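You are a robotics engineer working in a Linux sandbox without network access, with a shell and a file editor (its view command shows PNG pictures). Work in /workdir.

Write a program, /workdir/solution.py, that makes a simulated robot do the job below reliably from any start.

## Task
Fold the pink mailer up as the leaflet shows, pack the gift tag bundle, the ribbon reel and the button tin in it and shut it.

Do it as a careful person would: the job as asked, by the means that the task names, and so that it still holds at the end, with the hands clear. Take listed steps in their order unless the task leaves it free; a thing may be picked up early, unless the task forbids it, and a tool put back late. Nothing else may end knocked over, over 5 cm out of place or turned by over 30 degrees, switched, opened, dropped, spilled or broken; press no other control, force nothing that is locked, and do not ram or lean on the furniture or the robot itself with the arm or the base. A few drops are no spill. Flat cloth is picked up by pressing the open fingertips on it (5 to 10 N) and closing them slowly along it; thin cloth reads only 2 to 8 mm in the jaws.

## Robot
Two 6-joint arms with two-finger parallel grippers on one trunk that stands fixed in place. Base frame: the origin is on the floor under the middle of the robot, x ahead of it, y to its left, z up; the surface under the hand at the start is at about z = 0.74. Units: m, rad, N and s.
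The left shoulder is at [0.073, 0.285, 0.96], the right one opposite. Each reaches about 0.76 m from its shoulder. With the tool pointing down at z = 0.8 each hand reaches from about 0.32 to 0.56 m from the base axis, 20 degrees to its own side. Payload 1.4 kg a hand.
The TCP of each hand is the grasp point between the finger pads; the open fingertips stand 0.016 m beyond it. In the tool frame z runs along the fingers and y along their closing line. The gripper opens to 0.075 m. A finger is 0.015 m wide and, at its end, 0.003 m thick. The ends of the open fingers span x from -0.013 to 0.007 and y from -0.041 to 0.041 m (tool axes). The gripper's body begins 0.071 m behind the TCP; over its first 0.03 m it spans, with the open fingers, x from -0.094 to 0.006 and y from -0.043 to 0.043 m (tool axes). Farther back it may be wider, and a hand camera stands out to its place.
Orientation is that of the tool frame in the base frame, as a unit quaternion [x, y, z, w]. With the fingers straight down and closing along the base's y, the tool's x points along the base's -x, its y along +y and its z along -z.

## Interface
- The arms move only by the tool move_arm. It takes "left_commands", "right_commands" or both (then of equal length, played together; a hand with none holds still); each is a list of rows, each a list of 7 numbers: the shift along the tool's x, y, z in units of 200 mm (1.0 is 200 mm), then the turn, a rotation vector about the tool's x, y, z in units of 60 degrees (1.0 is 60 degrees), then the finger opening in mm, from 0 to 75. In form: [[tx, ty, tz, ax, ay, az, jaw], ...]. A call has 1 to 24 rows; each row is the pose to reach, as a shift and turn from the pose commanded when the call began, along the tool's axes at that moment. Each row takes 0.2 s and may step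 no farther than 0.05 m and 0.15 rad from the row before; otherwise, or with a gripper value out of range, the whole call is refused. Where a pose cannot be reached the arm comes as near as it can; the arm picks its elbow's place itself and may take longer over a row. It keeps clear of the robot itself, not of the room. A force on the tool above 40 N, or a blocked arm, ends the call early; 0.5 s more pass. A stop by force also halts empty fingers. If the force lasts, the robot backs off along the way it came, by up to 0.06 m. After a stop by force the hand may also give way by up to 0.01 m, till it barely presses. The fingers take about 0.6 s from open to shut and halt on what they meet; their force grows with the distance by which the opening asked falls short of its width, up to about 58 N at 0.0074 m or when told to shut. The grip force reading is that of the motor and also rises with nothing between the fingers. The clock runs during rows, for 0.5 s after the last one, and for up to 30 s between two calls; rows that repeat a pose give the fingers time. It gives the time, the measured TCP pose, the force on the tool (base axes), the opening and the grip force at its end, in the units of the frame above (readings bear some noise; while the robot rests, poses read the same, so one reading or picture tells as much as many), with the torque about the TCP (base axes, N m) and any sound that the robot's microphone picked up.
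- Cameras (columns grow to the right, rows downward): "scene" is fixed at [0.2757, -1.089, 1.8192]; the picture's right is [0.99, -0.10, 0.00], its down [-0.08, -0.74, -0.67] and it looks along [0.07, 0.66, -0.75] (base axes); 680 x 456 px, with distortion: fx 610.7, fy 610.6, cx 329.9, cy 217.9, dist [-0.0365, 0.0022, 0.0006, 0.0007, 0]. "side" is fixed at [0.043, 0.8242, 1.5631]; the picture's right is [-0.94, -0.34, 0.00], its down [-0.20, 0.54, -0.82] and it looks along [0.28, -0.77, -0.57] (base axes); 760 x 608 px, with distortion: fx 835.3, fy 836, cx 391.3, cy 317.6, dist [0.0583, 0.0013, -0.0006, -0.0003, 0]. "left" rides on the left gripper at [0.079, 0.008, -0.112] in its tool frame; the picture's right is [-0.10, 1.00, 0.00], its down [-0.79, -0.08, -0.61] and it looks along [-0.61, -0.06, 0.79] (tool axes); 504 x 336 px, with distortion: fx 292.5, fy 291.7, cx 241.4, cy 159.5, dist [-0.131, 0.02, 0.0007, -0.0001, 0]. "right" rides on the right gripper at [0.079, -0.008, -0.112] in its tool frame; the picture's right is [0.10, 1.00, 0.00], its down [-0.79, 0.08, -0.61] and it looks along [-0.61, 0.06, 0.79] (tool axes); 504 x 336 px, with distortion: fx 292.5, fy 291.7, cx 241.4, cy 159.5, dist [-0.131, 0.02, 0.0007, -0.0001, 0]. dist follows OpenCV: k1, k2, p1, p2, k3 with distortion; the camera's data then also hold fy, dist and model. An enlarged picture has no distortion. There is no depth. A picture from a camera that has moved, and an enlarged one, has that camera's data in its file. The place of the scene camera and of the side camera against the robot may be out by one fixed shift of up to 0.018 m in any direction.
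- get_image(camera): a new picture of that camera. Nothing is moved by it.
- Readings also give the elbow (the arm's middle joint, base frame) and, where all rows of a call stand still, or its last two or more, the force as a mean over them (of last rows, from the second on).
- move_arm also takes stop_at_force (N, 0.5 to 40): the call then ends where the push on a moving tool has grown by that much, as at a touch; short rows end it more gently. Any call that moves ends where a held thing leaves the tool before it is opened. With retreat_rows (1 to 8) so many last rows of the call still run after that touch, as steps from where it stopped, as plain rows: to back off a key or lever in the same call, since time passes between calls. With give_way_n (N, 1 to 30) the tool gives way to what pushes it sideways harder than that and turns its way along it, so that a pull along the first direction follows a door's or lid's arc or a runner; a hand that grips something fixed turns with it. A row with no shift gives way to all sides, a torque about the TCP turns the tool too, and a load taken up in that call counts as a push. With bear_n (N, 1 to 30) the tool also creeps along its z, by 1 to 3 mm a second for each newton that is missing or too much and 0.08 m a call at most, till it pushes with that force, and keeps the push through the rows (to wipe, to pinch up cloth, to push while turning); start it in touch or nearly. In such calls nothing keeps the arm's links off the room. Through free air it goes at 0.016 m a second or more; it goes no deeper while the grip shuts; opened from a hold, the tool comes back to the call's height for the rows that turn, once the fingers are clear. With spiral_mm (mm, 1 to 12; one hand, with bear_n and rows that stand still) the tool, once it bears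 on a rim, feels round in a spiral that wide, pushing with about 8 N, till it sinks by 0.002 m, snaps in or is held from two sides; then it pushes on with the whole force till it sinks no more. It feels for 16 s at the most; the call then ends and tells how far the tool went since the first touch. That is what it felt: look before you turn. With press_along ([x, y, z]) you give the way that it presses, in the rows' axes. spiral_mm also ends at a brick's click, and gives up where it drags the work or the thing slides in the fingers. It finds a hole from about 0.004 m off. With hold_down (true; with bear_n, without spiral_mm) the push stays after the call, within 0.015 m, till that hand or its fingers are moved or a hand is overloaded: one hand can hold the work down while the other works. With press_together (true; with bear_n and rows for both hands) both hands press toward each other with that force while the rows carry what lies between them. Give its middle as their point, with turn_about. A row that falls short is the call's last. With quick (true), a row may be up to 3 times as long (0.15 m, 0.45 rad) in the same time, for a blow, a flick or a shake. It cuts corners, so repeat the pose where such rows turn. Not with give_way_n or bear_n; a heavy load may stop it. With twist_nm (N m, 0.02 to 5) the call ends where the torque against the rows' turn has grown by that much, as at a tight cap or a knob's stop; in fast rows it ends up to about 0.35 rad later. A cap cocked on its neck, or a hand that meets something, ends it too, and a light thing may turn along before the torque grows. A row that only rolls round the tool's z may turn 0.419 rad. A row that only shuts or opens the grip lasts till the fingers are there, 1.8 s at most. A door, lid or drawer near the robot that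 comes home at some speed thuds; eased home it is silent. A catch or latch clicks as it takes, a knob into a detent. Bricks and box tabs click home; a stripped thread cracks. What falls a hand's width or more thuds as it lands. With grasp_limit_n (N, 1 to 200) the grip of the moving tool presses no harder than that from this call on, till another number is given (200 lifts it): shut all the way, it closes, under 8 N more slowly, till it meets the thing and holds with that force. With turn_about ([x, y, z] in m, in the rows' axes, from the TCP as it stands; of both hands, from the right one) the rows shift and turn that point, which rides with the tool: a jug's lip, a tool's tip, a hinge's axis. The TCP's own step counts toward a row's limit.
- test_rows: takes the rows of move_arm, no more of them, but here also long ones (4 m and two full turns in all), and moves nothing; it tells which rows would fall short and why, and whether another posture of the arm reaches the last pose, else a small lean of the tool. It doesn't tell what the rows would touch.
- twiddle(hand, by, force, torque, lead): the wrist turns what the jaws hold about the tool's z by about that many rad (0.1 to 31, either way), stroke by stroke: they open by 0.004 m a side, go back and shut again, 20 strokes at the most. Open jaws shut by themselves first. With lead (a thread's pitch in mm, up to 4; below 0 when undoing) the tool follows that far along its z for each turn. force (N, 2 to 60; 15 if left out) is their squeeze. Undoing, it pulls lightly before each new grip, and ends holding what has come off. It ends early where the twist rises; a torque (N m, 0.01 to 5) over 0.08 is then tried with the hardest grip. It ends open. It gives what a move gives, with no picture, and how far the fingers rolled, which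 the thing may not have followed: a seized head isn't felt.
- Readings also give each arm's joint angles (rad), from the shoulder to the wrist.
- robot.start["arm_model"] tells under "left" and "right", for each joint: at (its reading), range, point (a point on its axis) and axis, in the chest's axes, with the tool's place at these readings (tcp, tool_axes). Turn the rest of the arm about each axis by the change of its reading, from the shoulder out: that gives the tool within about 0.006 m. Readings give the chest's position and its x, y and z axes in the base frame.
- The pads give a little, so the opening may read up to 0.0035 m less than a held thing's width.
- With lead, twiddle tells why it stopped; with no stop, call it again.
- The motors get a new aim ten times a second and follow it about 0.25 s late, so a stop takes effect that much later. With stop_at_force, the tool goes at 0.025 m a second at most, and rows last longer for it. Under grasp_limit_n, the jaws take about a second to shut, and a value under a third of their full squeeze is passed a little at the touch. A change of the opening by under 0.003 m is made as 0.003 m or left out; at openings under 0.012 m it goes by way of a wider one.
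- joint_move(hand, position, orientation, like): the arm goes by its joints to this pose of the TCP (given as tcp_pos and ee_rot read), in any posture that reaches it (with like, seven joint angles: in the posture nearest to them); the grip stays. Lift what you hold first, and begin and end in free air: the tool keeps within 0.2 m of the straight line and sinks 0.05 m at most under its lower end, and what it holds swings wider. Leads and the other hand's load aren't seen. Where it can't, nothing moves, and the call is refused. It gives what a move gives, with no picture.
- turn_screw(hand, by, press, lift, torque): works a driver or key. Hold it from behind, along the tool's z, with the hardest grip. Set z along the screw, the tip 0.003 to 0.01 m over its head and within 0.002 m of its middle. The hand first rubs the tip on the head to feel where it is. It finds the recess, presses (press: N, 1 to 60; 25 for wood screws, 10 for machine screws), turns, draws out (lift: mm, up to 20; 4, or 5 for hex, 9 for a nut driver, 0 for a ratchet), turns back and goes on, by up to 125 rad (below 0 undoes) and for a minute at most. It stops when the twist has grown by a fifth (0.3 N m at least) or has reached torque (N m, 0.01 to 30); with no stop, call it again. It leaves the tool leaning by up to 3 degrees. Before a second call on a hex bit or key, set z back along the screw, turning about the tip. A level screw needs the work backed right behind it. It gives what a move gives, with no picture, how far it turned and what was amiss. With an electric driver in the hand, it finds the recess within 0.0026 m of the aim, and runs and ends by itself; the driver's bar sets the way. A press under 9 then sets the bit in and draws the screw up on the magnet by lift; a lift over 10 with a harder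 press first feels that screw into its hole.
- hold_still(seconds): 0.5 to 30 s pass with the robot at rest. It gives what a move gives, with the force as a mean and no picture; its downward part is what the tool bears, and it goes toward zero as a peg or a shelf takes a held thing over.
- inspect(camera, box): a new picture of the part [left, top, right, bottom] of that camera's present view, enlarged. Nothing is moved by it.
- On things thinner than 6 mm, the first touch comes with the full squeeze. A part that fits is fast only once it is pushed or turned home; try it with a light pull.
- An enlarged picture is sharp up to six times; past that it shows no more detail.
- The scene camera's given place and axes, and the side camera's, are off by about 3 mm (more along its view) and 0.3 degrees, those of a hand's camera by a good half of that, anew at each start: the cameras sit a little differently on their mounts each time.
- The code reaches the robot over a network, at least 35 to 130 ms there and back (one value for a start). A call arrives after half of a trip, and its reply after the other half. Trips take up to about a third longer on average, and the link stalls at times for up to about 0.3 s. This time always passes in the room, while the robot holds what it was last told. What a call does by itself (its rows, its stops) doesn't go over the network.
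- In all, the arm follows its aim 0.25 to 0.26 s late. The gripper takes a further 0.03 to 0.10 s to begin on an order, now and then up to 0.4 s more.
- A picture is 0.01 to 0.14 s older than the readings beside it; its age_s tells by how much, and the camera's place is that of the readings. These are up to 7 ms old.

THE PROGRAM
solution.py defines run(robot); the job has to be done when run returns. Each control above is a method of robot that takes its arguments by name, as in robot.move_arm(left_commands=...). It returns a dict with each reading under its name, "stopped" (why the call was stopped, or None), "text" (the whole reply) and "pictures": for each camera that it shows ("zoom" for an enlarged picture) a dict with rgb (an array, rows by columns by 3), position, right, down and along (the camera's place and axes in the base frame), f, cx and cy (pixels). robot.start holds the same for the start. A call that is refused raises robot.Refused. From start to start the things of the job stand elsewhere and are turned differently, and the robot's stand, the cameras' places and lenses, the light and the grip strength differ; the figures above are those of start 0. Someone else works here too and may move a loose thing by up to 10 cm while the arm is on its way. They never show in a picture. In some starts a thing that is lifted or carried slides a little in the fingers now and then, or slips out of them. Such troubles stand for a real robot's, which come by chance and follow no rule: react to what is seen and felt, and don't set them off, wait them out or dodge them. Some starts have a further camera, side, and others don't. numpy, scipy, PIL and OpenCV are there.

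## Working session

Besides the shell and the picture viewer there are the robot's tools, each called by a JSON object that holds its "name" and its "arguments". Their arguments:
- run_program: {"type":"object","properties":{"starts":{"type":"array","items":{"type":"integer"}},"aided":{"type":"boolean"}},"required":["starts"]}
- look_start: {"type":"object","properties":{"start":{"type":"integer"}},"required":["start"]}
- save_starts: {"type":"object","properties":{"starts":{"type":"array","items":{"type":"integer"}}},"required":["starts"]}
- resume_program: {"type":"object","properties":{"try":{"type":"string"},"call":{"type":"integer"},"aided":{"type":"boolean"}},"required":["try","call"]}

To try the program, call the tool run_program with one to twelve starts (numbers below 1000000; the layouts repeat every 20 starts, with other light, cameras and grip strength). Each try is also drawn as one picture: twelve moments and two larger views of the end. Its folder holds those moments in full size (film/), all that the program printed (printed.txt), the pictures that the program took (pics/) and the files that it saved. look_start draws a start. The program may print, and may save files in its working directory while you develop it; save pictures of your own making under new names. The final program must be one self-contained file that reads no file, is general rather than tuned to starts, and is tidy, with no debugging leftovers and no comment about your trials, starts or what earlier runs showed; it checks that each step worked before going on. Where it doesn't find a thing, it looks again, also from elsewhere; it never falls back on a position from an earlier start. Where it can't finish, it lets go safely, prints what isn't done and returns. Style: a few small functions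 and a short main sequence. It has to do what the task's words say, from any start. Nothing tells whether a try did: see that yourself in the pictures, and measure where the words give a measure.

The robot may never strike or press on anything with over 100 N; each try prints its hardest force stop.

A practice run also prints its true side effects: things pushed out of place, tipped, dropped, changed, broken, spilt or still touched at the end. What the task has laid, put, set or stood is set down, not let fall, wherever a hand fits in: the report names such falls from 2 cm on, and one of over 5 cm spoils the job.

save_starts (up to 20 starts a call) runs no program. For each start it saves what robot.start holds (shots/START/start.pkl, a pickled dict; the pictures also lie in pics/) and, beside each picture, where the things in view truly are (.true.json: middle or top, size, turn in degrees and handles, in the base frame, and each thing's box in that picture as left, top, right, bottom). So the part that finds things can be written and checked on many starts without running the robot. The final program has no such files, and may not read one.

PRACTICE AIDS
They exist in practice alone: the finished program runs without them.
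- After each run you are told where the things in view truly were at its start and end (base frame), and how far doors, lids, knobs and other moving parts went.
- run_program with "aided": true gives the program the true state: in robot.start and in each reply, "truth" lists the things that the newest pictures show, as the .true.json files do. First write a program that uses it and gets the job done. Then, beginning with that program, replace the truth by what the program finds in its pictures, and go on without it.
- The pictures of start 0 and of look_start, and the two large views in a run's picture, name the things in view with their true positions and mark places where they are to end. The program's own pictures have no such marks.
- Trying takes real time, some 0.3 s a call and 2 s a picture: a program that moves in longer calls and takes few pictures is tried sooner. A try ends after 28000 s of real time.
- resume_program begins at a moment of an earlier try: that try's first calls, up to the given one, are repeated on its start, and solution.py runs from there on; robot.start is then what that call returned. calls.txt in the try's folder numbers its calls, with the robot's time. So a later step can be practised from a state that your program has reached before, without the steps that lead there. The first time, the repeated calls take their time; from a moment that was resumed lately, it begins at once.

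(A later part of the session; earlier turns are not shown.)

```bash
cd /workdir; sed -n 300,540p dev/job.py; cat dev/main.py
```

```text
        self.until(past('front', 9), self.flip_front, 'the front wall does not come off the table', {'front': 20}, 6)
        self.until(past('back', 15), self.raise_base, 'the back crease does not give', {'back': 38, 'base': 38})
        self.until(past('front', 65), self.fold_front, 'the front wall does not stay up', {'front': 88, 'back': 30, 'base': 0})
        self.until(past('back', 65), self.fold_back, 'the back wall does not stay up', {'back': 87, 'back earL': -10})


class Tray(Walls):
    """The ears and the double side walls."""

    # The inner fingertip's v and z, the tool's lean inward and ahead, the opening, and the push inward and down.
    LIFT = np.array([(186, 30, 45, 14, 0, 0.5, -1), (170, 56, 43, 16, 10, 0.8, -0.8)])
    OVER = np.array([(136, 83, 40, 20, 35, 1, -0.3), (110, 90, 37, 24, 48, 1.3, 0), (88, 90, 35, 28, 55, 2, 0.3), (73, 85, 34, 30, 55, 2.3, 1.8),
                     (61, 72, 33, 30, 55, 1, 2), (58, 49, 28, 30, 52, 0, 2.5), (55, 30, 12, 30, 46, 0, 2.5)])
    TUCK = np.array([(55, 13, -3, 30, 41, 0, 2), (64, 10, -3, 30, 32, 0, 0), (75, 10, 1, 30, 20, 0, -0.5), (84.7, 11, 4, 30, 10, 0, -0.5)])

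    def fold_ear(self, arm, wall, top=162):
        def behind(angle, out=0, up=0):
            p, way = self.spot(arm, ear, (62 if wall == 'back' else -62, 123 + out, -4), **{ear: angle})
            return self.at(arm, p + up * Z, -62, np.interp(angle, (0, 90, 155), (np.interp(self.foot, (0.56, 0.62), (-2, -14)), 18, 35) if wall == 'back' else (30, 12, -10)), 31), way
        rig, ear = self.rig, wall + ' ear' + arm.tag
        rest = self.angles[ear]
        self.follow()
        rig.move({arm: self.at(arm, (-25, 190, 95), -62, 12, 31)}, jaw={arm: 0}, free=True)
        rig.move({arm: [behind(rest - 18, *more)[0] for more in ((45, 45), (20, 15), (0, 0))]}, step=0.02)
        angles = (*np.arange(rest, top, 9), top)
        path, ways = zip(*[behind(a) for a in angles])
        self.stroke(arm, path, [w * np.interp(a - rest, (0, 20, 150), (0, 0.3, 0.7)) for a, w in zip(angles, ways)], step=0.006)
        self.follow()
        arm.goal = behind(top)[0]
        rig.settle([arm], 0.002)
        rig.robot.hold_still(seconds=3)
        self.stroke(arm, [behind(a)[0] for a in (135, 115, 95, 78)] + [behind(60, 25, 25)[0]], step=0.012)
        self.angles[ear] = 88

    def fold_ears(self):
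        def fold():
            self.hold(other)
            for wall in ('front', 'back'):
                if self.angles[wall + ' ear' + arm.tag] < 65:
                    self.fold_ear(arm, wall)
            self.rig.move({arm: self.at(arm, (-20, 195, 110), -40, 10, 31)}, free=True)
            self.stand_by(arm)
            self.look(back=12, **dict.fromkeys(ears, 25))
        for arm, other in (self.rig.arms, self.rig.arms[::-1]):
            ears = ['front ear' + arm.tag, 'back ear' + arm.tag]
            self.until(lambda: min(self.angles[e] for e in ears) >= 65, fold, 'an ear does not stay in', dict.fromkeys(ears, 88))

    def right_back(self, arm):
        """Pushes the back wall upright by the lid's wing."""
        def behind(back, out=0):
            return self.at(arm, self.spot(arm, 'lid', (135, 100 + out, -5), back=back)[0], 0, np.interp(back, (50, 100), (0, 8)), 58)
        rest = self.angles['back']
        self.rig.move({arm: [behind(95, 85), behind(rest - 10, 55), behind(rest - 10)]}, jaw={arm: 0}, step=0.02)
        self.rig.move({arm: [behind(a) for a in np.linspace(rest, 97, 4)]}, step=0.01, wait=5)
        self.rig.move({arm: [behind(72), behind(72, 60), behind(100, 85)]}, step=0.02)
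        self.angles['back'] = 86
        self.stand_by(arm)
        self.look(back=10)

    def roll(self, arm, keys):
        path = [self.at(arm, (-6, v, z), 0, ahead, inward, -width / 2) for v, z, inward, ahead, width, _, _ in keys]
        self.stroke(arm, path, [self.B[:3, :3] @ [0, -arm.sign * k[5], -k[6]] for k in keys], step=0.007, jaw={arm: [k[4] for k in keys]})

    def lock_tab(self, arm):
        """Squeezes a rolled wall's two halves together and rubs the inner one down into its slot."""
        rig = self.rig
        self.roll(arm, self.TUCK)
        rig.move({arm: arm.goal}, jaw={arm: 0}, wait=2)
        if arm.width < 12:
            rig.move({arm: self.at(arm, (-6, 89.7, 9), 0, 30)}, wait=4, grasp_limit_n=6)
            rig.move({arm: arm.goal}, push={arm: -11 * Z}, wait=5)
            rig.move({arm: arm.goal})
        rig.move({arm: arm.goal}, jaw={arm: 24}, wait=1, grasp_limit_n=200)

    def get_under(self, arm):
        """Slips a fingertip under a flat side wall while the other hand tips the mailer up."""
        def tip(v, z, u=-28):
            return self.at(arm, (u, v, z), 0, 12, 45)
        rig, other, level = self.rig, self.holder, self.holder.goal
        tipped = [self.B @ frames({'base': a})['base'] @ inv(self.B) @ level for a in (7, 14, 21)]
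        rig.move({other: tipped, arm: [tip(240, 70), tip(232, 25)]}, jaw={arm: 0}, step=0.02)
        rig.move({arm: [tip(222, 8), tip(190, 8)]}, step=0.008)
        rig.move({other: tipped[1::-1] + [level], arm: tip(187, 14, -15)}, push={other: -3 * Z}, step=0.008)

    def fold_side(self, arm):
        """Rolls a side wall up and over the ears and presses its tab home."""
        rig, clicks, hinges = self.rig, self.rig.clicks, [name + arm.tag for name in ('outer', 'top', 'inner')]
        if self.angles['back'] < 83:
            self.right_back(arm)
        if self.angles[hinges[0]] < 25:
            self.get_under(arm)
            self.roll(arm, [*self.LIFT, *self.OVER])
        else:
            rig.move({arm: self.at(arm, (-6, 185, 105), 0, 20, 40)}, jaw={arm: 35}, free=True)
            self.roll(arm, [(150, 55, 40, 20, 35, 0, 0), (115, 70, 37, 24, 48, 1, 0), (85, 74, 35, 28, 55, 1.5, 0.5), *self.OVER[-3:]])
        for _ in range(3):
            if rig.clicks == clicks:
                self.lock_tab(arm)
        rig.move({arm: [lifted(arm.goal, z) for z in (0.05, 0.085)]}, step=0.02)
        self.angles.update(dict.fromkeys(hinges, 90 if rig.clicks > clicks else 55), back=90)
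        self.angles.update({name + arm.tag: 90 for name in ('front ear', 'back ear')})
        if rig.clicks > clicks:
            self.seat_tab(arm)
        self.stand_by(arm)
        self.look(back=4, **dict(zip(hinges, (15, 10, 10))))

    def seat_tab(self, arm):
        def over(z):
            return self.at(arm, (0, 85.5, z), 80, 14, 22)
        rig = self.rig
        self.follow()
        rig.move({arm: [over(95), over(72)]}, jaw={arm: 0}, free=True)
        rig.settle([arm])
        rig.move({arm: over(59)}, step=0.005)
        rig.move({arm: over(57)}, push={arm: -12 * Z}, wait=3)
        rig.move({arm: [over(z) for z in (57, 70, 110)]}, step=0.02)

    def fold_sides(self):
        def fold():
            self.hold(other)
            self.fold_side(arm)
        for arm, other in (self.rig.arms[::-1], self.rig.arms):
            clicks, parts = self.rig.clicks, [name + arm.tag for name in ('outer', 'top', 'inner', 'front ear', 'back ear')]
            self.until(lambda: self.rig.clicks > clicks and self.angles[parts[0]] > 75, fold,
                       'the %s side wall does not lock' % arm.side, dict.fromkeys(parts[:3], 75))
            self.angles.update(dict.fromkeys(parts, 90))
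            self.free = [name for name in self.free if name not in parts]


class Lid(Tray):
    """The wings, the tuck flap and the lid."""

    def start_wing(self, arm, top=104):
        def pose_at(angle):
            return self.grip(arm, wing, (160, 106), -130, 1, **{wing: angle})

        def grip():
            T = pose_at(self.angles[wing])
            return T, T, -T[:3, 2], 26
        wing = 'wing' + arm.tag
        self.pinch(arm, grip, {wing: 20, 'lid': 6})
        self.rig.move({arm: [pose_at(a) for a in np.linspace(self.angles[wing], top, 9)[1:]]}, wait=4)
        self.rig.move({arm: [pose_at(a) for a in (80, 0.55 * top)]})
        self.release(arm, -arm.goal[:3, 2])
        self.angles[wing] = 0.55 * top

    def fold_wing(self, arm, top=162):
        def behind(angle, out=0):
            p, way = self.spot(arm, wing, (153, 114 + out, -3.5), **{wing: angle, 'lid': self.angles['lid'] + np.interp(angle, (100, 150), (0, -5))})
            return self.at(arm, p, 70, np.interp(angle, (0, 90, 160), (-6, 20, 35)), 50), way
        rig, wing = self.rig, 'wing' + arm.tag
        if self.angles[wing] < 40:
            self.start_wing(arm)
        rest = self.angles[wing]
        self.follow()
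        rig.move({arm: [behind(a, out)[0] for a, out in ((rest - 15, 55), (rest - 25, 25), (rest - 22, 0))]}, jaw={arm: 0}, step=0.02)
        angles = (*np.arange(rest, top, 9), top)
        path, ways = zip(*[behind(a) for a in angles])
        self.stroke(arm, path, [w * np.interp(a, (rest, 100), (0.5, 3)) for a, w in zip(angles, ways)], step=0.006)
        rig.robot.hold_still(seconds=2)
        self.stroke(arm, [behind(a)[0] for a in (135, 115, 95, 78)] + [behind(50, 35)[0]], step=0.012)
        self.angles[wing] = 90
        self.stand_by(arm)
        self.look(lid=4, **{wing: 15})

    def fold_wings(self):
        def fold():
            self.hold(other, 0.02)
            self.fold_wing(arm)
        for arm, other in (self.rig.arms, self.rig.arms[::-1]):
            self.until(lambda: self.angles['wing' + arm.tag] > 83, fold, 'a wing does not stay in', {'wing' + arm.tag: 90})

    def start_flap(self, arm):
        def pose_at(lid, flap):
            return self.grip(arm, 'flap', (226, 40), -142, 1, lid=lid, flap=flap)

        def grip():
            T = pose_at(self.angles['lid'], self.angles['flap'])
            return T, T, unit(Z - T[:3, 2]), 26
        self.rig.move({arm: self.at(arm, (10, 160, 200), 70, 10, 45)}, free=True)
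        self.pinch(arm, grip, {'lid': 8, 'flap': 20})
        self.stroke(arm, [pose_at(-18 * s, 96 * s) for s in np.linspace(0, 1, 9)[1:]], [self.B[:3, 0] * f for f in np.linspace(1, 3, 8)], wait=10)
        self.stroke(arm, [pose_at(-9, 75), pose_at(0, 55)])
        self.release(arm, -arm.goal[:3, 2])
        self.angles.update(lid=0, flap=50)

    def astride(self, arm, lid, flap, lean=0, r=36, lift=1, behind=0):
        """The pose and opening with one finger behind the lid and the other's tip on the flap's outside."""
        F = frames({**self.angles, 'lid': lid, 'flap': flap})
        R = F['lid'][:3, :3] @ rot(Y, lean)
        tip = app(F['flap'], np.array([204 + r, 25 * arm.sign, -lift]) / 1000)
        width = (app(inv(F['lid']), tip)[2] + behind / 1000) / R[:, 2].dot(F['lid'][:3, 2])
        return self.B @ pose(tip - R[:, 2] * width / 2, R @ rot(Y, 90) @ turned(arm, 90, 0, 30)), 1000 * width

    def fold_flap(self, arm):
        """Rolls the tuck flap in and keeps it so between the fingers."""
        self.start_flap(arm)
        self.follow()
        rest, lid = self.angles['flap'] + 4, self.angles['lid'] - 2
        T, width = self.astride(arm, lid, rest, 0, 39, 12, 6)
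        self.rig.move({arm: [lifted(T, 0.04), T]}, jaw={arm: width + 4}, step=0.02)
        angles = np.linspace(rest, 132, 9)
        path, widths = zip(*[self.astride(arm, lid + np.interp(a, (rest, rest + 10, 90), (0, 5, 6)), a, 0, np.interp(a, (90, 120), (39, 36)),
                                          np.interp(a, (60, 110), (4, 1)), np.interp(a, (90, 120), (6, 1))) for a in angles])
        self.stroke(arm, path, [-Z * np.interp(a, (rest, 95, 132), (1, 4, 3)) for a in angles], step=0.006, jaw={arm: widths})
        self.angles.update(lid=6, flap=134)

    def on_lid(self, arm, lid, ahead, width):
        """The pose with one fingertip on the lid and the other finger in front."""
        tip = self.spot(arm, 'lid', (170, 25, -1), lid=lid)[0]
        return self.at(arm, tip - rot(-Y, ahead) @ X * width / 2, 90, ahead, 30)

    def lower_lid(self, arm):
        """Swings the lid down between the fingers, lets the flap in behind the front wall and presses it home."""
        rig = self.rig
        path, widths = zip(*[self.astride(arm, a, 130, max(0, a - 40)) for a in (12, 18, 26, 34, 42, 50)])
        rig.move({arm: list(path)}, jaw={arm: widths}, push={arm: [self.wrench(T, -2.5 * Z, (-51, 25 * arm.sign, 0)) for T in path]}, step=0.01)
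        self.B = self.B @ pose([-0.012, 0, 0])
        self.angles.update(lid=45, flap=140)
        self.look(lid=10, flap=10)
        keys = np.array([(60, 38, 31), (72, 28, 33), (75, 14, 46), (83, 10, 58), (92, 10, 58)])
        rig.move({arm: [self.on_lid(arm, *k) for k in keys]}, jaw={arm: keys[:, 2]}, push={arm: -4.5 * Z}, step=0.005)
        rig.move({arm: arm.goal}, push={arm: -12 * Z}, wait=4)
        rig.move({arm: [lifted(arm.goal, z) for z in (0, 0.015, 0.09)]}, step=0.015)
        self.angles.update(lid=90, flap=90, wingL=90, wingR=90)

    def shut(self):
        self.fold_flap(self.right)
        self.let_go()
        self.lower_lid(self.right)
        self.stand_by(self.right)
        self.look(lid=25)
        if self.angles['lid'] < 84:
            raise Failed('the lid does not stay shut')


class Job(Lid):
    """Making room, packing, and the order of the steps."""

    def step_aside(self):
        self.rig.move({a: pose([0.29, 0.3 * a.sign, 0.95], DOWN) for a in self.rig.arms}, jaw={a: 70 for a in self.rig.arms}, free=True)

    def find(self):
        """Finds the things that are still to be packed; they are looked for from several places."""
        self.step_aside()
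        missing = list(self.loose)
        for y in (0.45, 0.18, 0.3, 0.55, 0.3):
            cams = self.eyes.around()
            self.loose.update({name: find_thing(cams, name, (self.foot / 2 + 0.08, 0, TABLE), (self.foot / 2 - 0.08, 0.7), 0.69) for name in missing})
            missing = [name for name in missing if self.loose[name] is None]
            if not missing:
                return
            self.rig.move({a: easy(a, np.array([0.33, y * a.sign, 0.97])) for a in self.rig.arms}, free=True)
        raise Failed('the %s is not in sight' % missing[0])

    def sight(self, arm, name, T, G, jaw):
        """Brings the hand to short of the pose G; gives the place of the thing at T as that hand sees it, or None if it has gone."""
        short = G @ pose([0, 0, -0.055])
        self.rig.move({arm: [lifted(short, 0.07), short]}, jaw={arm: jaw}, free=True)
        seen = find_thing([self.eyes.hand(arm)], name, T[:3, 3], (0.03, 0.03))
        return seen if seen is not None and gap(seen, T)[0] < 0.03 else None

    def shove(self, arm, name, T, target):
        """Slides a thing over the table under the shut fingertips."""
        def over(p, z):
            return easy(arm, np.r_[p[:2], TABLE + TALL + z], -65 * arm.sign, 10)
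        rig = self.rig
        T = self.sight(arm, name, T, over(T[:3, 3], 0.01), 60)
        if T is not None:
            p = T[:3, 3]
            rig.move({arm: over(p, 0.02)}, jaw={arm: 0}, wait=2)
            rig.settle([arm], 0.003, 2)
            rig.move({arm: over(p, 0)}, step=0.008)
            rig.move({arm: over(p, 0)}, push={arm: -6 * Z})
            pull = 2 * unit(np.r_[target - p[:2], 0]) - 6 * Z
            rig.move({arm: [over(s, 0) for s in np.linspace(p[:2], target, 6)[1:]]}, push={arm: pull}, step=0.02)
            rig.move({arm: [lifted(arm.tip(), z) for z in (0, 0.015, 0.1)]}, step=0.02)

    def put_aside(self, name, y=0.33):
        """Slides a thing to a free spot within easy reach, so far to its own side."""
        T = self.loose[name]
        arm = self.left if T[1, 3] > 0 else self.right
        others = [P[:2, 3] for n, P in self.loose.items() if n != name]

        def room(spot):
            way = np.linspace(T[:2, 3], spot, 8)[2:]
            return min([0.085] + [np.linalg.norm(way - p, axis=1).min() for p in others]) - 0.05 * np.linalg.norm(spot - T[:2, 3])
        near, far = (0.37, 0.48) if name == TAGS else (0.3, 0.52)
        self.shove(arm, name, T, max((np.array([x, y * arm.sign]) for x in np.linspace(max(self.foot - 0.355, near), far, 9)), key=room))

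    def make_room(self):
        """Slides the things that lie where the folding goes on to the sides."""
        for _ in range(7):
            self.find()
            inside = [name for name, T in self.loose.items()
                      if abs(T[1, 3]) < np.interp(T[0, 3] - self.station, (-0.16, -0.12, 0.16, 0.2), (0.26, 0.3, 0.3, 0.25))]
            if not inside:
                return
            self.put_aside(max(inside, key=lambda name: abs(self.loose[name][1, 3])))
        raise Failed('there is no room to fold')

    def lay_out(self):
        """Finds the blank, learns how arms and cameras truly stand, and lays the blank before the robot."""
        self.step_aside()
        self.B = self.eyes.survey(find_mailer(self.eyes.around(), {}), [((-40, 110, 130), -20, 10, 0), ((0, 110, 80), -70, 20, 0), ((-30, 110, 90), 0, 0, 40)])
        self.step_aside()
        self.eyes.align(self.B)
        self.foot = find_leaflet(self.eyes.around())
        self.station = np.interp(self.foot, (0.55, 0.62, 0.72, 0.8), (0.4, 0.42, 0.42, 0.46))
        self.loose = dict.fromkeys(THINGS)
        self.make_room()
        self.lay(-3)
        self.B = self.eyes.survey(self.B, [((-30, 110, 80), 0, 0, 40), ((-40, 120, 70), 35, 0, 0), ((40, 110, 50), 0, 35, 0),
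                                           ((-60, 100, 70), -90, 5, 15), ((-20, 150, 100), 0, 10, 0), ((0, 100, 40), -40, 40, 0)])
        self.stand_by(*self.rig.arms)
        self.eyes.align(self.B)

    def grasp(self, arm, name, T, lean):
        """The best tool pose to take a thing by, or None if there is none."""
        options = []
        for yaw in np.array([0, 180]) + heading(T) if name == TAGS else np.arange(-45, 136, 15) * -arm.sign:
            G = pose(T[:3, 3], rot(Z, yaw)) @ pose([0, 0, 0.004], rot(-Y, lean) @ DOWN)
            q, (off, askew) = arm.solve(lifted(G, 0.05), arm.rest)
            ease = np.r_[q - arm.range[:, 0], arm.range[:, 1] - q, q[2] - 0.45, 0.5].min()
            fingers = app(G, [[0, y, 0] for y in (-0.04, 0.04)])
            room = min([np.linalg.norm(fingers - P[:3, 3], axis=1).min() for n, P in self.loose.items() if n != name] + [0.05])
            body = app(G, [[0.09, 0, -0.14], [-0.098, 0, -0.073], [-0.044, 0, -0.19], [0, 0.05, -0.03], [0, -0.05, -0.03]])
            clear = (np.abs(app(inv(self.B), body)[:, :2]) > [0.09, 0.15]).any(1).all() and body[:, 0].min() > 0.19
            if off < 0.001 and askew < 0.03 and ease > 0.17 and room > 0.036 and clear:
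                options.append((ease + 20 * room - 0.001 * abs(heading(G @ pose(R=DOWN))), G))
        return max(options, key=lambda o: o[0])[1] if options else None

    def pick(self, arm, name, lean):
        """Takes a thing off the table, or slides it to where that can be done. True if the hand holds it."""
        rig, T, width = self.rig, self.loose[name], THINGS[name][0]
        G = self.grasp(arm, name, T, lean)
        if G is None:
            return self.put_aside(name, 0.26 if abs(T[1, 3]) > 0.3 else 0.33)
        T = self.sight(arm, name, T, G, min(width + 24, 72))
        G = None if T is None else self.grasp(arm, name, T, lean)
        if G is not None:
            rig.move({arm: lifted(G, 0.03)})
            rig.settle([arm], 0.002, 2)
            rig.move({arm: G}, step=0.008)
            rig.jaws(arm, width + 8)
            rig.jaws(arm, 0, 4, grasp_limit_n=18)
            if abs(arm.width - width + 1.5) < 4:
                return True
            rig.jaws(arm, 72, grasp_limit_n=200)
        rig.move({arm: [lifted(arm.goal, z) for z in (0.02, 0.08)]})

    def put_in(self, arm, name, v, yaw, lean):
        """Carries a thing round the open lid and sets it down in the tray, v mm to the left of its middle."""
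        def place(u, v, z):
            return self.at(arm, (u, v, z), yaw, lean * (yaw == 0), lean * (yaw != 0))
        rig, width, v = self.rig, THINGS[name][0], v * arm.sign
        way = [place(-30, 215, 80), place(-22, 120, 82), place(-10, 1.13 * v, 80)]
        held = rig.move({arm: [lifted(arm.goal, 0.015), lifted(arm.goal, 0.04), *way]}, step=0.025, carry=True)
        if held and arm.width > width - 8:
            rig.settle([arm], 0.002, 2)
            rig.move({arm: [place(-7, 1.13 * v, 45), place(-4, 1.13 * v, 15), place(-3, v, 6)]}, step=0.006, carry=True)
        rig.jaws(arm, width + 6, grasp_limit_n=200)
        if app(inv(self.B), arm.goal[:3, 3])[2] < 0.06:
            rig.move({arm: [lifted(arm.goal, 0.018), place(-7, v, 45), place(-12, v, 80), *way[1::-1]]}, step=0.015)

    def in_tray(self, name):
        """Looks along the tray from above for a thing."""
        arm = self.left if heading(self.B) > 0 else self.right
        over = [self.at(arm, (-30, v, 115), 90, 0, 6) for v in (190, -15)]
        self.rig.move({arm: over}, jaw={arm: 75}, free=True)
        T = find_thing([self.eyes.hand(arm)], name, self.B[:3, 3] + CARD * Z, (0.06, 0.06), ground=PINK)
        self.rig.move({arm: over[0]}, free=True)
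        return T is not None

    def stow(self, name, v):
        """Packs a thing. The mailer is turned so that the wrist stays clear of the open lid."""
        yaw, lean = (0, 33) if name == TAGS else (90, 23)
        self.find()
        arm = self.left if self.loose[name][1, 3] > 0 else self.right
        sign = -arm.sign if name == TAGS else arm.sign
        if heading(self.B) * sign < 28:
            self.hold(self.left if sign > 0 else self.right, turn=40 * sign)
            self.let_go()
            self.look()
        if self.pick(arm, name, lean):
            self.put_in(arm, name, v, yaw, lean)
            self.stand_by(*self.rig.arms, off=240)
            self.look()
            if self.in_tray(name):
                del self.loose[name]

    def pack(self):
        self.hold(self.right, turn=-40)
        self.let_go()
        self.look()
        for name, v in zip(THINGS, (0, 46, -45)):
            self.until(lambda: name not in self.loose, lambda: self.stow(name, v), 'the %s does not get into the mailer' % name, tries=7)
        self.stand_by(*self.rig.arms)

    def steps(self):
        return [('lay the blank out', self.lay_out), ('fold the front and back walls', self.fold_walls), ('fold the ears', self.fold_ears),
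                ('fold the side walls', self.fold_sides), ('pack the things', self.pack), ('fold the wings', self.fold_wings), ('shut the lid', self.shut)]

    def withdraw(self):
        """Opens both hands and lifts them clear."""
        for arm in self.rig.arms:
            try:
                self.back_off(arm)
            except (Failed, self.rig.robot.Refused):
                pass


def run(robot):
    job = Job(robot)
    steps = job.steps()
    try:
        while steps:
            steps[0][1]()
            del steps[0]
    except (Failed, robot.Refused) as trouble:
        job.withdraw()
        print('Stopped: %s. Not done: %s.' % (trouble, ', '.join(name for name, _ in steps)))
```

```bash
cd /workdir; cat dev/dbg.py dev/x1.py dev/mk.sh dev/off.py dev/dry.py dev/dryall.sh
```

```text
# ---------------- dev harness ----------------
import pickle, os, sys, glob, json, time, traceback
np.set_printoptions(suppress=True, linewidth=170, precision=2)
TRUTH={};CLOCK=[0,0]
def log(*a):
    with open('log.txt','a') as f: print('%4d'%CLOCK[1],*a,file=f)
def bp(B): return '(%.1f %.1f %.1f)'%(B[0,3]*1e3,B[1,3]*1e3,heading(B))
def truth_box():
    m=TRUTH.get('pink mailer')
    return pose([*m['centre'][:2],0.74],rot(Z,m['yaw']+90))@pose([-.0513*(1-np.cos(np.radians(m['tilt']))),0,0]) if m else None
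def short(n): return ''.join(w[0].upper() if w in('left','right') else w[:2] for w in n.split()[2:] if w not in('wall',))
KEY={'fr':'front','ba':'back','li':'lid','tufl':'flap'}
for t in'LR': KEY.update({t+'frea':'front ear'+t,t+'baea':'back ear'+t,t+'ou':'outer'+t,t+'to':'top'+t,t+'in':'inner'+t,t+'liwi':'wing'+t})
def true_angles():
    o={KEY.get(short(n),n):t['now'] for n,t in TRUTH.items() if 'now' in t and 'mailer' in n}
    if 'pink mailer' in TRUTH: o['base']=TRUTH['pink mailer']['tilt']
    return o
def abbr(h): return h.replace('front ear','fe').replace('back ear','be').replace('outer','o').replace('inner','i').replace('wing','w').replace('top','t')
def caller(n=2):
    names=[f.name for f in traceback.extract_stack()[:-n] if f.name not in('<lambda>','until','g','w','move','play','_traced','run','<module>','stroke','<listcomp>','<dictcomp>')]
    return '/'.join(names[-2:])
class Count:
    def __init__(s,robot): s.r=robot;s.start=robot.start;s.Refused=robot.Refused
    def __getattr__(s,k):
        f=getattr(s.r,k)
        def g(**kw):
            try: r=f(**kw)
            except s.Refused as e: log('REFUSED',k,e);raise
            CLOCK[1]+=1;CLOCK[0]=r.get('clock',CLOCK[0])
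            if k in('get_image','inspect'): TRUTH.update({t['name']:t for t in r.get('truth',[])})
            else:
                s.last=r
                if r.get('stopped'): log('STOP',caller(),r['stopped'][:200 if 'limit' in r['stopped'] else 60])
                for key,v in r.items():
                    if not re.match('stops so|left_|right_|clock|chest|text|truth|stopped|pictures|(left|right) joints',key): log('HEARD',caller(),key,str(v)[:80])
            return r
        return g
OWN=('Arm','Rig','Eyes','Job')
class _P(pickle.Pickler):
    def persistent_id(s,o):
        if isinstance(o,Count): return 'robot'
        if isinstance(o,type) and o.__name__ in OWN: return o.__name__
    def reducer_override(s,o):
        if type(o).__name__ in OWN: return object.__new__,(type(o),),o.__dict__
        return NotImplemented
def state(r): return [r.get('clock',0)/1000]+[x for s in SIDES for x in (*r[s+'_joint angles'],*r[s+'_tcp_pos'])]
STEP=[0]
def keep(job,label=''):
    c=job.rig.robot
    if not hasattr(c.__dict__.get('last'),'get'): return
    name='ck%d_%d'%(STEP[0],CLOCK[1])
    with open(name+'.pkl','wb') as f: _P(f).dump((job,STEP[0],CLOCK[1]))
    json.dump(state({**c.last,'clock':CLOCK[0]}),open(name+'.json','w'));log('CK',name,label,'t=%.0f'%CLOCK[0])
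def take(c):
    me=np.array(state(c.start))
    d,f=min((np.abs(np.array(json.load(open(f)))-me).sum(),f) for f in sorted(glob.glob('/workdir/runs/*/ck*.json'))[::-1])
    class U(pickle.Unpickler):
        def persistent_load(s,k): return c if k=='robot' else globals()[k]
    job,STEP[0],CLOCK[1]=U(open(f[:-4]+'pkl','rb')).load();log('RESUMED',f,'%.4f'%d);job.rig.clicks=0
    return job
def hook(cls,name,after):
    f=getattr(cls,name)
    def w(*a,**k):
        r=f(*a,**k);after(r,*a,**k);return r
    setattr(cls,name,w)
def slim(c): return {**{k:v for k,v in c.items() if k not in('red','hint','rgb')},'jpg':cv2.imencode('.jpg',c['rgb'],[cv2.IMWRITE_JPEG_QUALITY,97,cv2.IMWRITE_JPEG_SAMPLING_FACTOR,0x111111])[1]}
CAMS=[]
def _close(f):
    def w(self,*a):
        TRUTH.clear();CAMS[:]=f(self,*a);return list(CAMS)
    return w
Eyes.close=_close(Eyes.close)
def measured(r,self,B0,angles,before,loose):
    B,ang=r;Bt,at=truth_box(),true_angles();s='look %s %s'%(caller(),bp(B))
    d=inv(B0)@B
    if gap(B0,B)[0]>.004 or abs(heading(d))>1.5: s+=' moved'+bp(d)
    if Bt is not None:
        if not hasattr(self,'gauge'): self.gauge=B@inv(Bt)
        s+=' err'+bp(inv(self.gauge@Bt)@B)
    for h in ang:
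        if loose.get(h,0)>2.5 or abs(ang[h]-at.get(h,ang[h]))>6: s+=' %s=%.0f/%s'%(abbr(h),ang[h],'%.0f'%at[h] if h in at else '?')
    log(s)
    with open('look%04d.pkl'%CLOCK[1],'wb') as f: pickle.dump(dict(cams=[slim(c) for c in CAMS],prior=(B0,dict(angles),dict(before),loose),fit=r,Bt=Bt,at=at,gauge=getattr(self,'gauge',None),who=caller(),things={n:TRUTH.get(n) for n in THINGS}),f)
hook(Eyes,'measure',measured)
def aligned(r,self,B):
    Bt=truth_box()
    if Bt is not None: self.gauge=B@inv(Bt)
    log('align',bp(B),'true',Bt is not None and bp(Bt),{k:(app(T,self.fixed[k]['position'])-self.fixed[k]['position']).__mul__(1000).round().tolist() for k,T in self.shift.items()})
hook(Eyes,'align',aligned)
MIS=[]
hook(Eyes,'calibrate',lambda r,self:MIS.__setitem__(slice(None),r))
hook(Eyes,'survey',lambda r,self,*a:log('survey',len(self.places),np.round(MIS,1),[(np.degrees(a.offset).round(1).tolist(),(a.seat*1000).round().tolist()) for a in self.rig.arms]))
_find=find_thing
SCORE=[];_match=match_thing
def match_thing(*a):
    r=_match(*a);SCORE.append(r[0]);return r
def find_thing(cams,name,*a,**k):
    SCORE.clear()
    T=_find(cams,name,*a,**k);t=TRUTH.get(name)
    if len(cams)==1: pickle.dump(dict(cams=[slim(c) for c in cams],name=name,a=a,k=k,t=t),open('thing%04d.pkl'%CLOCK[1],'wb'))
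    log('thing',caller(1).split('/')[0],name.split()[1],'%.2f'%max(SCORE[1::2]),T is not None and bp(T),t and '(%.1f %.1f %.0f) z%.0f'%(t['centre'][0]*1e3,t['centre'][1]*1e3,t.get('yaw',0),t['centre'][2]*1e3-740))
    return T
def where(job,a,label=''):
    B=job.B;f=lambda v:'(%.0f %.0f %.0f)'%tuple(v);log(label,a.tag,f(app(inv(B),a.tip()[:3,3])*1000),'e'+f(B[:3,:3].T@(a.tip()-a.goal)[:3,3]*1000),'F'+f(B[:3,:3].T@a.force),'w%.1f'%a.width)
hook(Bench,'pinch',lambda r,self,arm,*a:where(self,arm,'pinched '+caller()))
def _pre(cls,name):
    f=getattr(cls,name)
    def w(self,*a,**k):
        keep(self,name);return f(self,*a,**k)
    setattr(cls,name,w)
for cls,name in((Walls,'fold_back'),(Tray,'fold_side'),(Lid,'fold_wing'),(Lid,'lower_lid')): _pre(cls,name)
UNTIL=[99];TRACE=set();JOB=[]
def _traced(r,self,commands,*a,**k):
    names={f.name:f.lineno for f in traceback.extract_stack()}
    for n in TRACE&set(names):
        for arm in commands:
            if arm is not JOB[0].holder and not {'stand_by','step_aside','lay'}&set(names): where(JOB[0],arm,'~%s:%d'%(n,names[n]))
    for n in set(SNAP)&set(names) if not {'stand_by','settle'}&set(names) else []: snap(JOB[0],n,[h+a.tag*(h in('wing','outer','top','inner')) for a in list(commands)[:1] for h in SNAP[n]])
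SNAP={}
hook(Rig,'play',_traced)
def run(robot):
    c=Count(robot);t0=time.time()
    job=take(c) if robot.start.get('clock',0)>1 else Job(c)
    steps=job.steps();end='done';JOB.append(job)
    try:
        while STEP[0]<min(len(steps),UNTIL[0]):
            keep(job,steps[STEP[0]][0]);steps[STEP[0]][1]();STEP[0]+=1
        keep(job,'end')
    except (Failed,robot.Refused) as e:
        end='FAILED %s @ %s'%(e,'/'.join(f.name for f in traceback.extract_tb(e.__traceback__)[1:] if f.name not in('<lambda>','until','w')))
    except Exception: end='CRASH '+traceback.format_exc()[-500:]
    TRUTH.clear()
    for k in job.eyes.fixed: c.get_image(camera=k)
    log(end,'t=%.0f real=%.0f'%(CLOCK[0],time.time()-t0),' '.join('%s=%.0f'%(abbr(h),v) for h,v in true_angles().items()))
    print(end[:200])
def snap(job,label,hinges=(),cam=None):
    TRUTH.clear()
    if isinstance(cam,Arm): job.eyes.hand(cam)
    else: job.eyes.zooms(job.B,job.angles)
    at,Bt=true_angles(),truth_box()
    log('snap',label,' '.join('%s=%.0f'%(abbr(h),at.get(h,np.nan)) for h in hinges),Bt is not None and bp(inv(job.B)@job.eyes.gauge@Bt))
TRACE|={'put_in','pick','shove','fold_side','fold_wing','fold_flap','lower_lid'}
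SNAP.update(roll=('outer','top','inner'),get_under=('base','outerL','outerR'),lower_lid=('lid','flap'),fold_wing=('lid','wing'),fold_flap=('lid','flap'))
#!/bin/bash
# dev build: mk.sh [extra.py ...]; final build: mk.sh final
cd /workdir/dev
if [ "$1" = final ]; then cat core.py box.py vis.py items.py cal.py job.py main.py > /workdir/solution.py
else cat core.py box.py vis.py items.py cal.py job.py main.py dbg.py "$@" > /workdir/solution.py; fi
import pickle,sys,glob,time
for f in('core','box','vis','items','cal','job','main','geo'): exec(compile(open('/workdir/dev/%s.py'%f).read(),f+'.py','exec'))
np.set_printoptions(suppress=True, linewidth=170, precision=2)
def bp(B): return '(%.1f %.1f %.1f)'%(B[0,3]*1e3,B[1,3]*1e3,heading(B))
class FakeRobot:
    start=pickle.load(open('/workdir/shots/1/start.pkl','rb'));Refused=KeyError
    def hold_still(seconds): pass
rig=Rig(FakeRobot);L,R=rig.arms
def load(f):
    class U(pickle.Unpickler):
        def persistent_load(s,k): return FakeRobot if k=='robot' else globals()[k]
    return U(open(glob.glob('/workdir/runs/'+f+'*.pkl')[0],'rb')).load()[0]
def slab(a,q,jaw):
    S,lab=spheres(a,q,jaw);h=(np.hypot(np.maximum(S[:,0]-.15,0),np.maximum(np.abs(S[:,2]-.895)-.025,0))-S[:,3])*1000
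    return round(h.min()),lab[h.argmin()],(S[h.argmin()]*1000).round()
# offline dry run: python3 dry.py foot [first step] ; reports the least clearances per routine
exec(open('/workdir/dev/off.py').read())
import traceback,collections
FOOT=float(sys.argv[1]);EDGE=FOOT-.405
REP=collections.OrderedDict();SWEPT=[];ROWS=[0]
Arm.lag=lambda s,q:np.zeros((2,6))
FLEX=FLEX*0
_plan=Arm.plan
def plan(s,path,push):
    s.real=_plan(s,path,0*push);return _plan(s,path,push)
Arm.plan=plan
def who():
    n=[f.name for f in traceback.extract_stack() if f.filename in('job.py','main.py','cal.py') and f.name not in('<lambda>','until','fold','stroke')]
    return '/'.join(n[-2:]) if n[-1] in('stand_by','pinch','release','slide','bend','step_aside','roll') else n[-1]
def play(self,commands,jaws={},carry=False,**o):
    w=who();rep=REP.setdefault(w,{});n=len(next(iter(commands.values())));ROWS[0]+=n+2.5
    for i in range(n):
        for a,q in commands.items():
            a.qc=q[i];r=a.real[min(i,len(a.real)-1)] if a.real else a.q;step=np.degrees(np.abs(r-a.q).max());rep['jump']=min(rep.get('jump',(99,))[0],30-step),a.tag
            a.q=r;a.jaw=jaws[a][i] if a in jaws else a.jaw;a.width=max(a.jaw,3 if w not in('pick','put_in') else job.thing-1.5);a.read=a.cmd=a.fk(a.q)
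        if i%2 and i<n-1: continue
        SS={a:spheres(a,a.q,a.jaw) for a in self.arms}
        def note(k,v,txt):
            if v<rep.get(k,(1e9,))[0]: rep[k]=(v,txt+(' '+str((app(inv(job.B),a.tip()[:3,3])*1000).round()) if k in('slab','leaf') or w=='put_in' else ''))
        CC={a:spheres(a,a.qc,a.jaw)[0] for a in self.arms};d,p,r=min(clearance(SS[L][0],SS[R][0]),clearance(CC[L],CC[R]));note('arms',d*1000-22,SS[L][1][p]+'/'+SS[R][1][r])
        for a in commands:
            S,lab=SS[a];lab=np.array(lab);m=np.degrees(np.minimum(a.qc-a.range[:,0],a.range[:,1]-a.qc));note('joint',m.min(),a.tag+'J%d'%(m.argmin()+1))
            note('askew',10-np.degrees(gap(a.tip(),a.goal)[1]) if i==n-1 else 99,a.tag)
            h=np.where(lab!='finger',(S[:,2]-S[:,3]-.74)*1000,999);note('table',h.min()-10,a.tag+lab[h.argmin()])
            h=np.minimum(chest(S,lab),chest(CC[a],lab));note('slab',h.min(),a.tag+lab[h.argmin()])
            h=((FOOT-S[:,0])*.883+(S[:,2]-.74)*.47-S[:,3])*1000;note('leaf',h.min(),a.tag+lab[h.argmin()])
            SWEPT.append(S[S[:,2]-S[:,3]<.74+.030])
            if o.get('_free') or w.endswith(('stand_by','step_aside','put_in','pick')):
                for pn,d in panel_dist(S,job.B,job.angles).items():
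                    if (not w.endswith('stand_by') or i>0) and not(pn=='base' and w=='put_in'): note('box'+lab[d.argmin()]*(w=='put_in'),d.min(),a.tag+lab[d.argmin()]+':'+pn)
        if job.angles['front']>0 and w!='fold_front':
            P=np.concatenate([app(job.B@T,RIMS[k][0]) for k,T in frames(job.angles).items()]);note('boxleaf',(((FOOT-P[:,0])*.883+(P[:,2]-.74)*.47)*1000).min(),'')
            P=P[P[:,2]<.76];SWEPT.append(np.c_[P[::3],np.zeros(len(P[::3]))]);note('edge',(job.B[0,3]-EDGE)*1000-30,'')
    for a in commands: a.real=[]
    return True
Rig.play=play
_move=Rig.move
def move(self,paths,*a,**k):
    if k.get('free'): k['_free']=True
    return _move(self,paths,*a,**k)
Rig.move=move
Rig.settle=lambda *a,**k:None
Rig.clicks=property(lambda s:time.time(),lambda s,v:None)
Eyes.measure=lambda s,B,angles,before,loose:(B,dict(angles))
Eyes.sight=lambda s,a:None
Eyes.calibrate=lambda s:np.zeros(0)
Eyes.align=Eyes.around=lambda *a:None
find_mailer=lambda *a:pose([float(sys.argv[2]) if len(sys.argv)>2 else EDGE+.1,float(sys.argv[3]) if len(sys.argv)>3 else -.05,TABLE],rot(Z,float(sys.argv[4]) if len(sys.argv)>4 else 15))
find_leaflet=lambda c:FOOT
job=Job(FakeRobot);L,R=job.rig.arms;job.B=find_mailer()
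WORLD={n:pose([x,y,TABLE],rot(Z,t)) for n,(x,y,t) in zip(THINGS,eval(sys.argv[5]) if len(sys.argv)>5 else ((EDGE+.2,.35,40),(EDGE+.1,-.36,0),(EDGE+.27,-.33,0)))};IN=set()
find_thing=lambda c,n,*a,**k:WORLD[n]
Eyes.hand=lambda *a:None
_stow,_shove=Job.stow,Job.shove
def stow(s,n,v):
    s.thing=THINGS[n][0];T=WORLD[n];_stow(s,n,v)
    if WORLD[n] is T: IN.add(n)
def shove(s,a,n,T,t): print('shove',n,T[:2,3],t);_shove(s,a,n,T,t);WORLD[n]=pose([*t,TABLE],T[:3,:3])
Job.stow,Job.shove=stow,shove
SW={}
try:
    for name,f in job.steps():
        SWEPT.clear();f();SW[name]=np.concatenate(SWEPT)
except Failed as e: print('FAILED',e,[f.name for f in traceback.extract_tb(e.__traceback__)])
for w,rep in REP.items():
    s=' '.join('%s=%.0f(%s)'%(k,*v) for k,v in rep.items() if v[0]<dict(joint=9,askew=5,jump=10).get(k,15))
    if s: print('%-26s'%w,s)
print('rows',ROWS[0],'->',ROWS[0]*.2,'s')
pickle.dump(SW,open('/tmp/swept_%s.pkl'%sys.argv[1],'wb'))
cd /workdir/dev
(for f in 0.56 0.605; do echo == $f; python3 dry.py $f; done) > /tmp/a.txt 2>&1 & (for f in 0.705 0.77; do echo == $f; python3 dry.py $f; done) > /tmp/b.txt 2>&1; wait; cat /tmp/a.txt /tmp/b.txt
```

```bash
cd /workdir/runs; ls | tail -15; cat 074_start40/log.txt | cut -c1-190 | grep -v '~fold_side\|snap' | head -150
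```

```text
073_start27
073_start29
073_start33
073_start35
073_start38
074_start40
074_start42
074_start45
074_start46
074_start47
074_start49
074_start53
074_start55
074_start57
074_start58
  14 survey 1 [0.6 0.8 1.1 0.5 1.4 0.4] [([0.1, 0.4, 0.1, 0.1, 1.1, -3.9], [3.0, -2.0, 0.0]), ([0.2, -0.3, -0.4, -1.0, 1.2, 2.1], [-3.0, 2.0, -1.0])]
  17 align (334.9 -103.8 -3.8) true (334.0 -105.0 -4.0) {'scene': [0.0, 0.0, 0.0], 'side': [3.0, -9.0, -7.0]}
  26 thing find tag 0.89 (316.0 171.0 -96.0) (321.0 162.0 -96) z8
  26 thing find reel 0.85 (460.0 -368.0 0.0) (457.0 -371.0 135) z8
  26 thing find tin 0.93 (435.0 -524.0 0.0) (429.0 -527.0 -59) z8
  27 ~shove:1330 L (-53 279 79) e(-8 3 -2) F(0 1 3) w60.0
  28 thing sight tag 0.90 (323.0 162.0 -96.0) (321.0 162.0 -96) z8
  29 ~shove:1333 L (-29 263 35) e(0 -2 -1) F(-3 3 2) w0.0
  30 ~shove:1335 L (-27 263 16) e(2 -1 0) F(-1 -1 4) w0.0
  31 ~shove:1336 L (-32 264 15) e(-3 -0 -1) F(-1 1 3) w0.0
  32 ~shove:1338 L (1 439 13) e(-5 4 -3) F(-5 -3 6) w0.0
  33 ~shove:1339 L (4 439 113) e(3 -0 -0) F(-1 -0 -5) w0.0
  38 thing find tag 0.88 (358.0 328.0 -96.0) (365.0 321.0 -97) z8
  38 thing find reel 0.85 (460.0 -368.0 0.0) (457.0 -371.0 135) z8
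  38 thing find tin 0.93 (435.0 -524.0 0.0) (429.0 -527.0 -59) z8
  43 look drag/look (335.4 -105.1 -3.9) err(0.6 -1.3 -0.2)
  53 look drag/look (383.6 -8.4 -3.2) moved(-4.9 -6.0 1.3) err(1.1 0.3 0.5)
  71 survey 2 [1.1 0.7 1.2 0.8 2.1 0.4 1.4 0.7 1.4 0.7 0.4 0.5 2.  0.8 1.7 1.  1.6 0.9] [([-0.1, 0.4, -0.4, 0.4, 0.7, -4.5], [3.0, -2.0, -2.0]), ([-0.0, -0.4, -0.4, -1.0, 1.4, 2.3], [-3.0, 2
  74 align (383.9 -8.8 -3.6) true (382.0 -10.0 -4.0) {'scene': [0.0, 0.0, 0.0], 'side': [-2.0, -7.0, -8.0]}
  74 CK ck1_74 fold the front and back walls t=86
  80 look flip_front/look (384.3 -9.8 -3.6) err(0.5 -0.9 -0.0)
  94 look flip_front/look (385.3 -11.1 -3.3) err(0.5 -1.3 -0.8) front=15/?
 116 look raise_base/look (385.4 -12.7 -2.8) err(-0.5 -2.5 -0.2) base=38/38 front=18/18 back=39/?
 119 pinched fold_walls/fold_front R (-31 -37 96) e(4 5 7) F(-7 -3 2) w2.5
 130 look fold_front/look (409.7 -16.6 17.6) err(0.1 -2.1 -0.9) front=88/89 back=25/25 feL=-27/-27 feR=-26/-27
 130 CK ck1_130 fold_back t=179
 133 pinched fold_walls/fold_back L (73 110 17) e(-1 -0 -4) F(9 0 -5) w2.1
 156 look fold_back/look (425.7 -19.8 29.4) moved(17.1 -9.4 11.6) err(-1.8 -2.8 -0.1) front=88/? back=89/? beL=-13/-12 beR=-24/?
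 156 CK ck2_156 fold the ears t=224
 160 look hold/look (425.6 -19.5 29.4) err(-1.8 -2.5 -0.1) front=92/? back=89/?
 163 pinched hold/hold L (-49 37 29) e(2 -5 3) F(1 -3 1) w2.5
 171 look hold/look (421.5 -0.3 -0.9) moved(0.7 3.9 -0.3) err(0.8 -2.7 -0.4) back=87/88
 178 look hold/look (421.1 1.9 -0.7) err(0.3 -0.6 -0.2) front=92/? back=87/?
 181 pinched fold/hold R (-48 -41 28) e(3 1 2) F(-3 -2 1) w2.5
 189 look hold/look (421.6 2.6 0.4) err(0.8 -0.9 -0.0) back=86/87
 208 look fold/look (420.5 -0.7 0.5) err(0.7 -3.1 0.1) back=76/76 feL=93/92 beL=93/?
 215 look hold/look (420.4 -0.5 0.5) err(0.6 -3.0 0.1) front=93/? back=76/?
 218 pinched fold/hold L (-45 41 28) e(5 -1 2) F(3 -0 1) w2.5
 226 look hold/look (424.7 0.2 -0.1) err(0.9 -2.4 -0.6) back=76/76
 247 look fold/look (423.4 -0.5 -0.0) err(0.6 -2.0 -0.4) back=79/79 feR=101/93 beR=93/?
 247 CK ck3_247 fold the side walls t=360
 247 CK ck3_247 fold_side t=360
 255 look right_back/look (423.5 -0.9 -0.1) err(0.7 -2.4 -0.5) back=89/90 feR=101/93
 269 STOP lock_tab/roll stopped in row 6 (right hand): the held thing left the tool;
 277 HEARD fold_side/lock_tab heard click
 299 look fold_side/look (425.8 -2.9 -0.8) err(1.0 -3.4 -0.2) back=88/89 oR=90/? tR=85/? iR=89/89
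 306 look hold/look (424.0 -1.4 -0.5) err(1.2 -2.9 0.0) front=88/? back=89/?
 309 pinched fold/hold R (-51 -39 29) e(1 3 3) F(1 -1 3) w2.5
 325 look hold/look (420.6 1.2 0.5) err(0.8 -3.3 0.0) back=89/89
 325 CK ck3_325 fold_side t=436
 339 STOP lock_tab/roll stopped in row 6 (left hand): the held thing left the tool; 
 347 HEARD fold_side/lock_tab heard click
 370 look fold_side/look (421.7 2.2 0.5) err(0.9 -0.3 0.0) back=89/89 oL=89/? tL=70/90 iL=71/90
 370 CK ck4_370 pack the things t=482
 377 look hold/look (419.5 -0.7 -40.6) moved(-2.4 -3.9 0.0) err(1.8 -2.6 -0.1) back=90/89
 384 look pack/look (419.7 0.2 -40.7) err(1.4 -1.8 -0.1)
 389 thing find tag 0.88 (361.0 328.0 -96.0) (365.0 321.0 -97) z8
 389 thing find reel 0.85 (459.0 -369.0 0.0) (457.0 -371.0 135) z8
 389 thing find tin 0.93 (433.0 -525.0 0.0) (429.0 -527.0 -59) z8
 390 ~pick:1401 L (-244 183 46) e(-3 -3 -5) F(1 2 2) w60.4
 391 thing sight tag 0.86 (370.0 317.0 -96.0) (365.0 321.0 -97) z8
 392 ~pick:1404 L (-245 208 32) e(-1 0 -2) F(-6 -3 2) w60.4
 393 ~pick:1405 L (-244 207 34) e(1 -1 -0) F(1 1 -4) w60.4
 394 ~pick:1406 L (-239 209 5) e(5 1 1) F(0 1 4) w60.4
 395 ~pick:1407 L (-238 209 5) e(6 2 1) F(0 0 3) w45.4
 396 ~pick:1408 L (-238 210 5) e(6 2 1) F(-0 0 4) w36.7
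 398 ~put_in:1420 L (-9 -2 79) e(1 -2 -1) F(-0 1 -2) w36.7
 399 ~put_in:1422 L (-14 -0 78) e(-4 -0 -2) F(2 1 -5) w36.5
 400 ~put_in:1422 L (-9 1 80) e(1 1 0) F(4 0 -3) w36.5
 401 ~put_in:1423 L (1 0 10) e(4 0 4) F(-2 0 2) w36.5
 402 ~put_in:1424 L (2 1 10) e(5 1 4) F(-2 -1 4) w42.6
 403 ~put_in:1426 L (-31 214 79) e(-1 -1 -1) F(-7 -5 -0) w42.6
 408 look stow/look (419.4 0.3 -40.7) err(1.1 -1.9 -0.1)
 410 thing in_tray tag 0.71 (424.4 -8.7 141.0) (427.0 -8.0 142) z11
 416 thing find reel 0.85 (460.0 -369.0 0.0) (457.0 -371.0 135) z8
 416 thing find tin 0.93 (433.0 -525.0 0.0) (429.0 -527.0 -59) z8
 417 ~pick:1401 R (249 -273 49) e(-7 -5 -6) F(0 1 3) w69.9
 418 thing sight reel 0.73 (463.0 -373.0 0.0) (457.0 -371.0 135) z8
 419 ~pick:1404 R (280 -251 33) e(3 3 -1) F(-4 -4 2) w69.9
 420 ~pick:1405 R (276 -257 32) e(-1 -2 -2) F(5 2 -2) w69.9
 421 ~pick:1405 R (279 -254 35) e(2 0 1) F(-1 -0 -4) w69.9
 422 ~pick:1406 R (277 -251 5) e(1 4 1) F(1 0 4) w69.9
 423 ~pick:1407 R (278 -251 4) e(1 4 0) F(-1 -0 2) w58.0
 424 ~pick:1408 R (278 -250 4) e(1 4 0) F(-1 -1 4) w48.5
 426 ~put_in:1420 R (-10 54 78) e(-0 2 -2) F(-1 -10 -0) w48.5
 427 ~put_in:1422 R (-11 48 82) e(-1 -4 2) F(1 -2 -4) w48.5
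 428 ~put_in:1422 R (-10 52 77) e(-0 -0 -3) F(1 1 3) w48.5
 429 ~put_in:1423 R (-4 50 9) e(-1 4 3) F(-0 8 1) w48.5
 430 ~put_in:1424 R (-4 51 8) e(-1 5 2) F(2 9 -1) w56.2
 432 ~put_in:1426 R (-30 -219 79) e(-0 -4 -1) F(1 5 -1) w56.4
 437 look stow/look (417.3 1.4 -40.1) err(0.9 -1.9 -0.5)
 439 thing in_tray reel 0.40 False (437.0 35.0 -174) z11
 445 thing find reel 0.58 False (437.0 35.0 -174) z11
 445 thing find tin 0.93 (433.0 -525.0 0.0) (429.0 -527.0 -59) z8
 450 thing find reel 0.55 False (437.0 35.0 -174) z11
 455 thing find reel 0.55 False (437.0 35.0 -174) z11
 460 thing find reel 0.55 False (437.0 35.0 -174) z11
 465 thing find reel 0.61 False (437.0 35.0 -174) z11
 468 FAILED the ribbon reel is not in sight @ pack/stow/find t=607 real=1335 wR=1 tR=90 flap=-0 oR=90 iR=90 lid=-0 feL=89 tL=90 front=90 oL=90 iL=90 base=0
```

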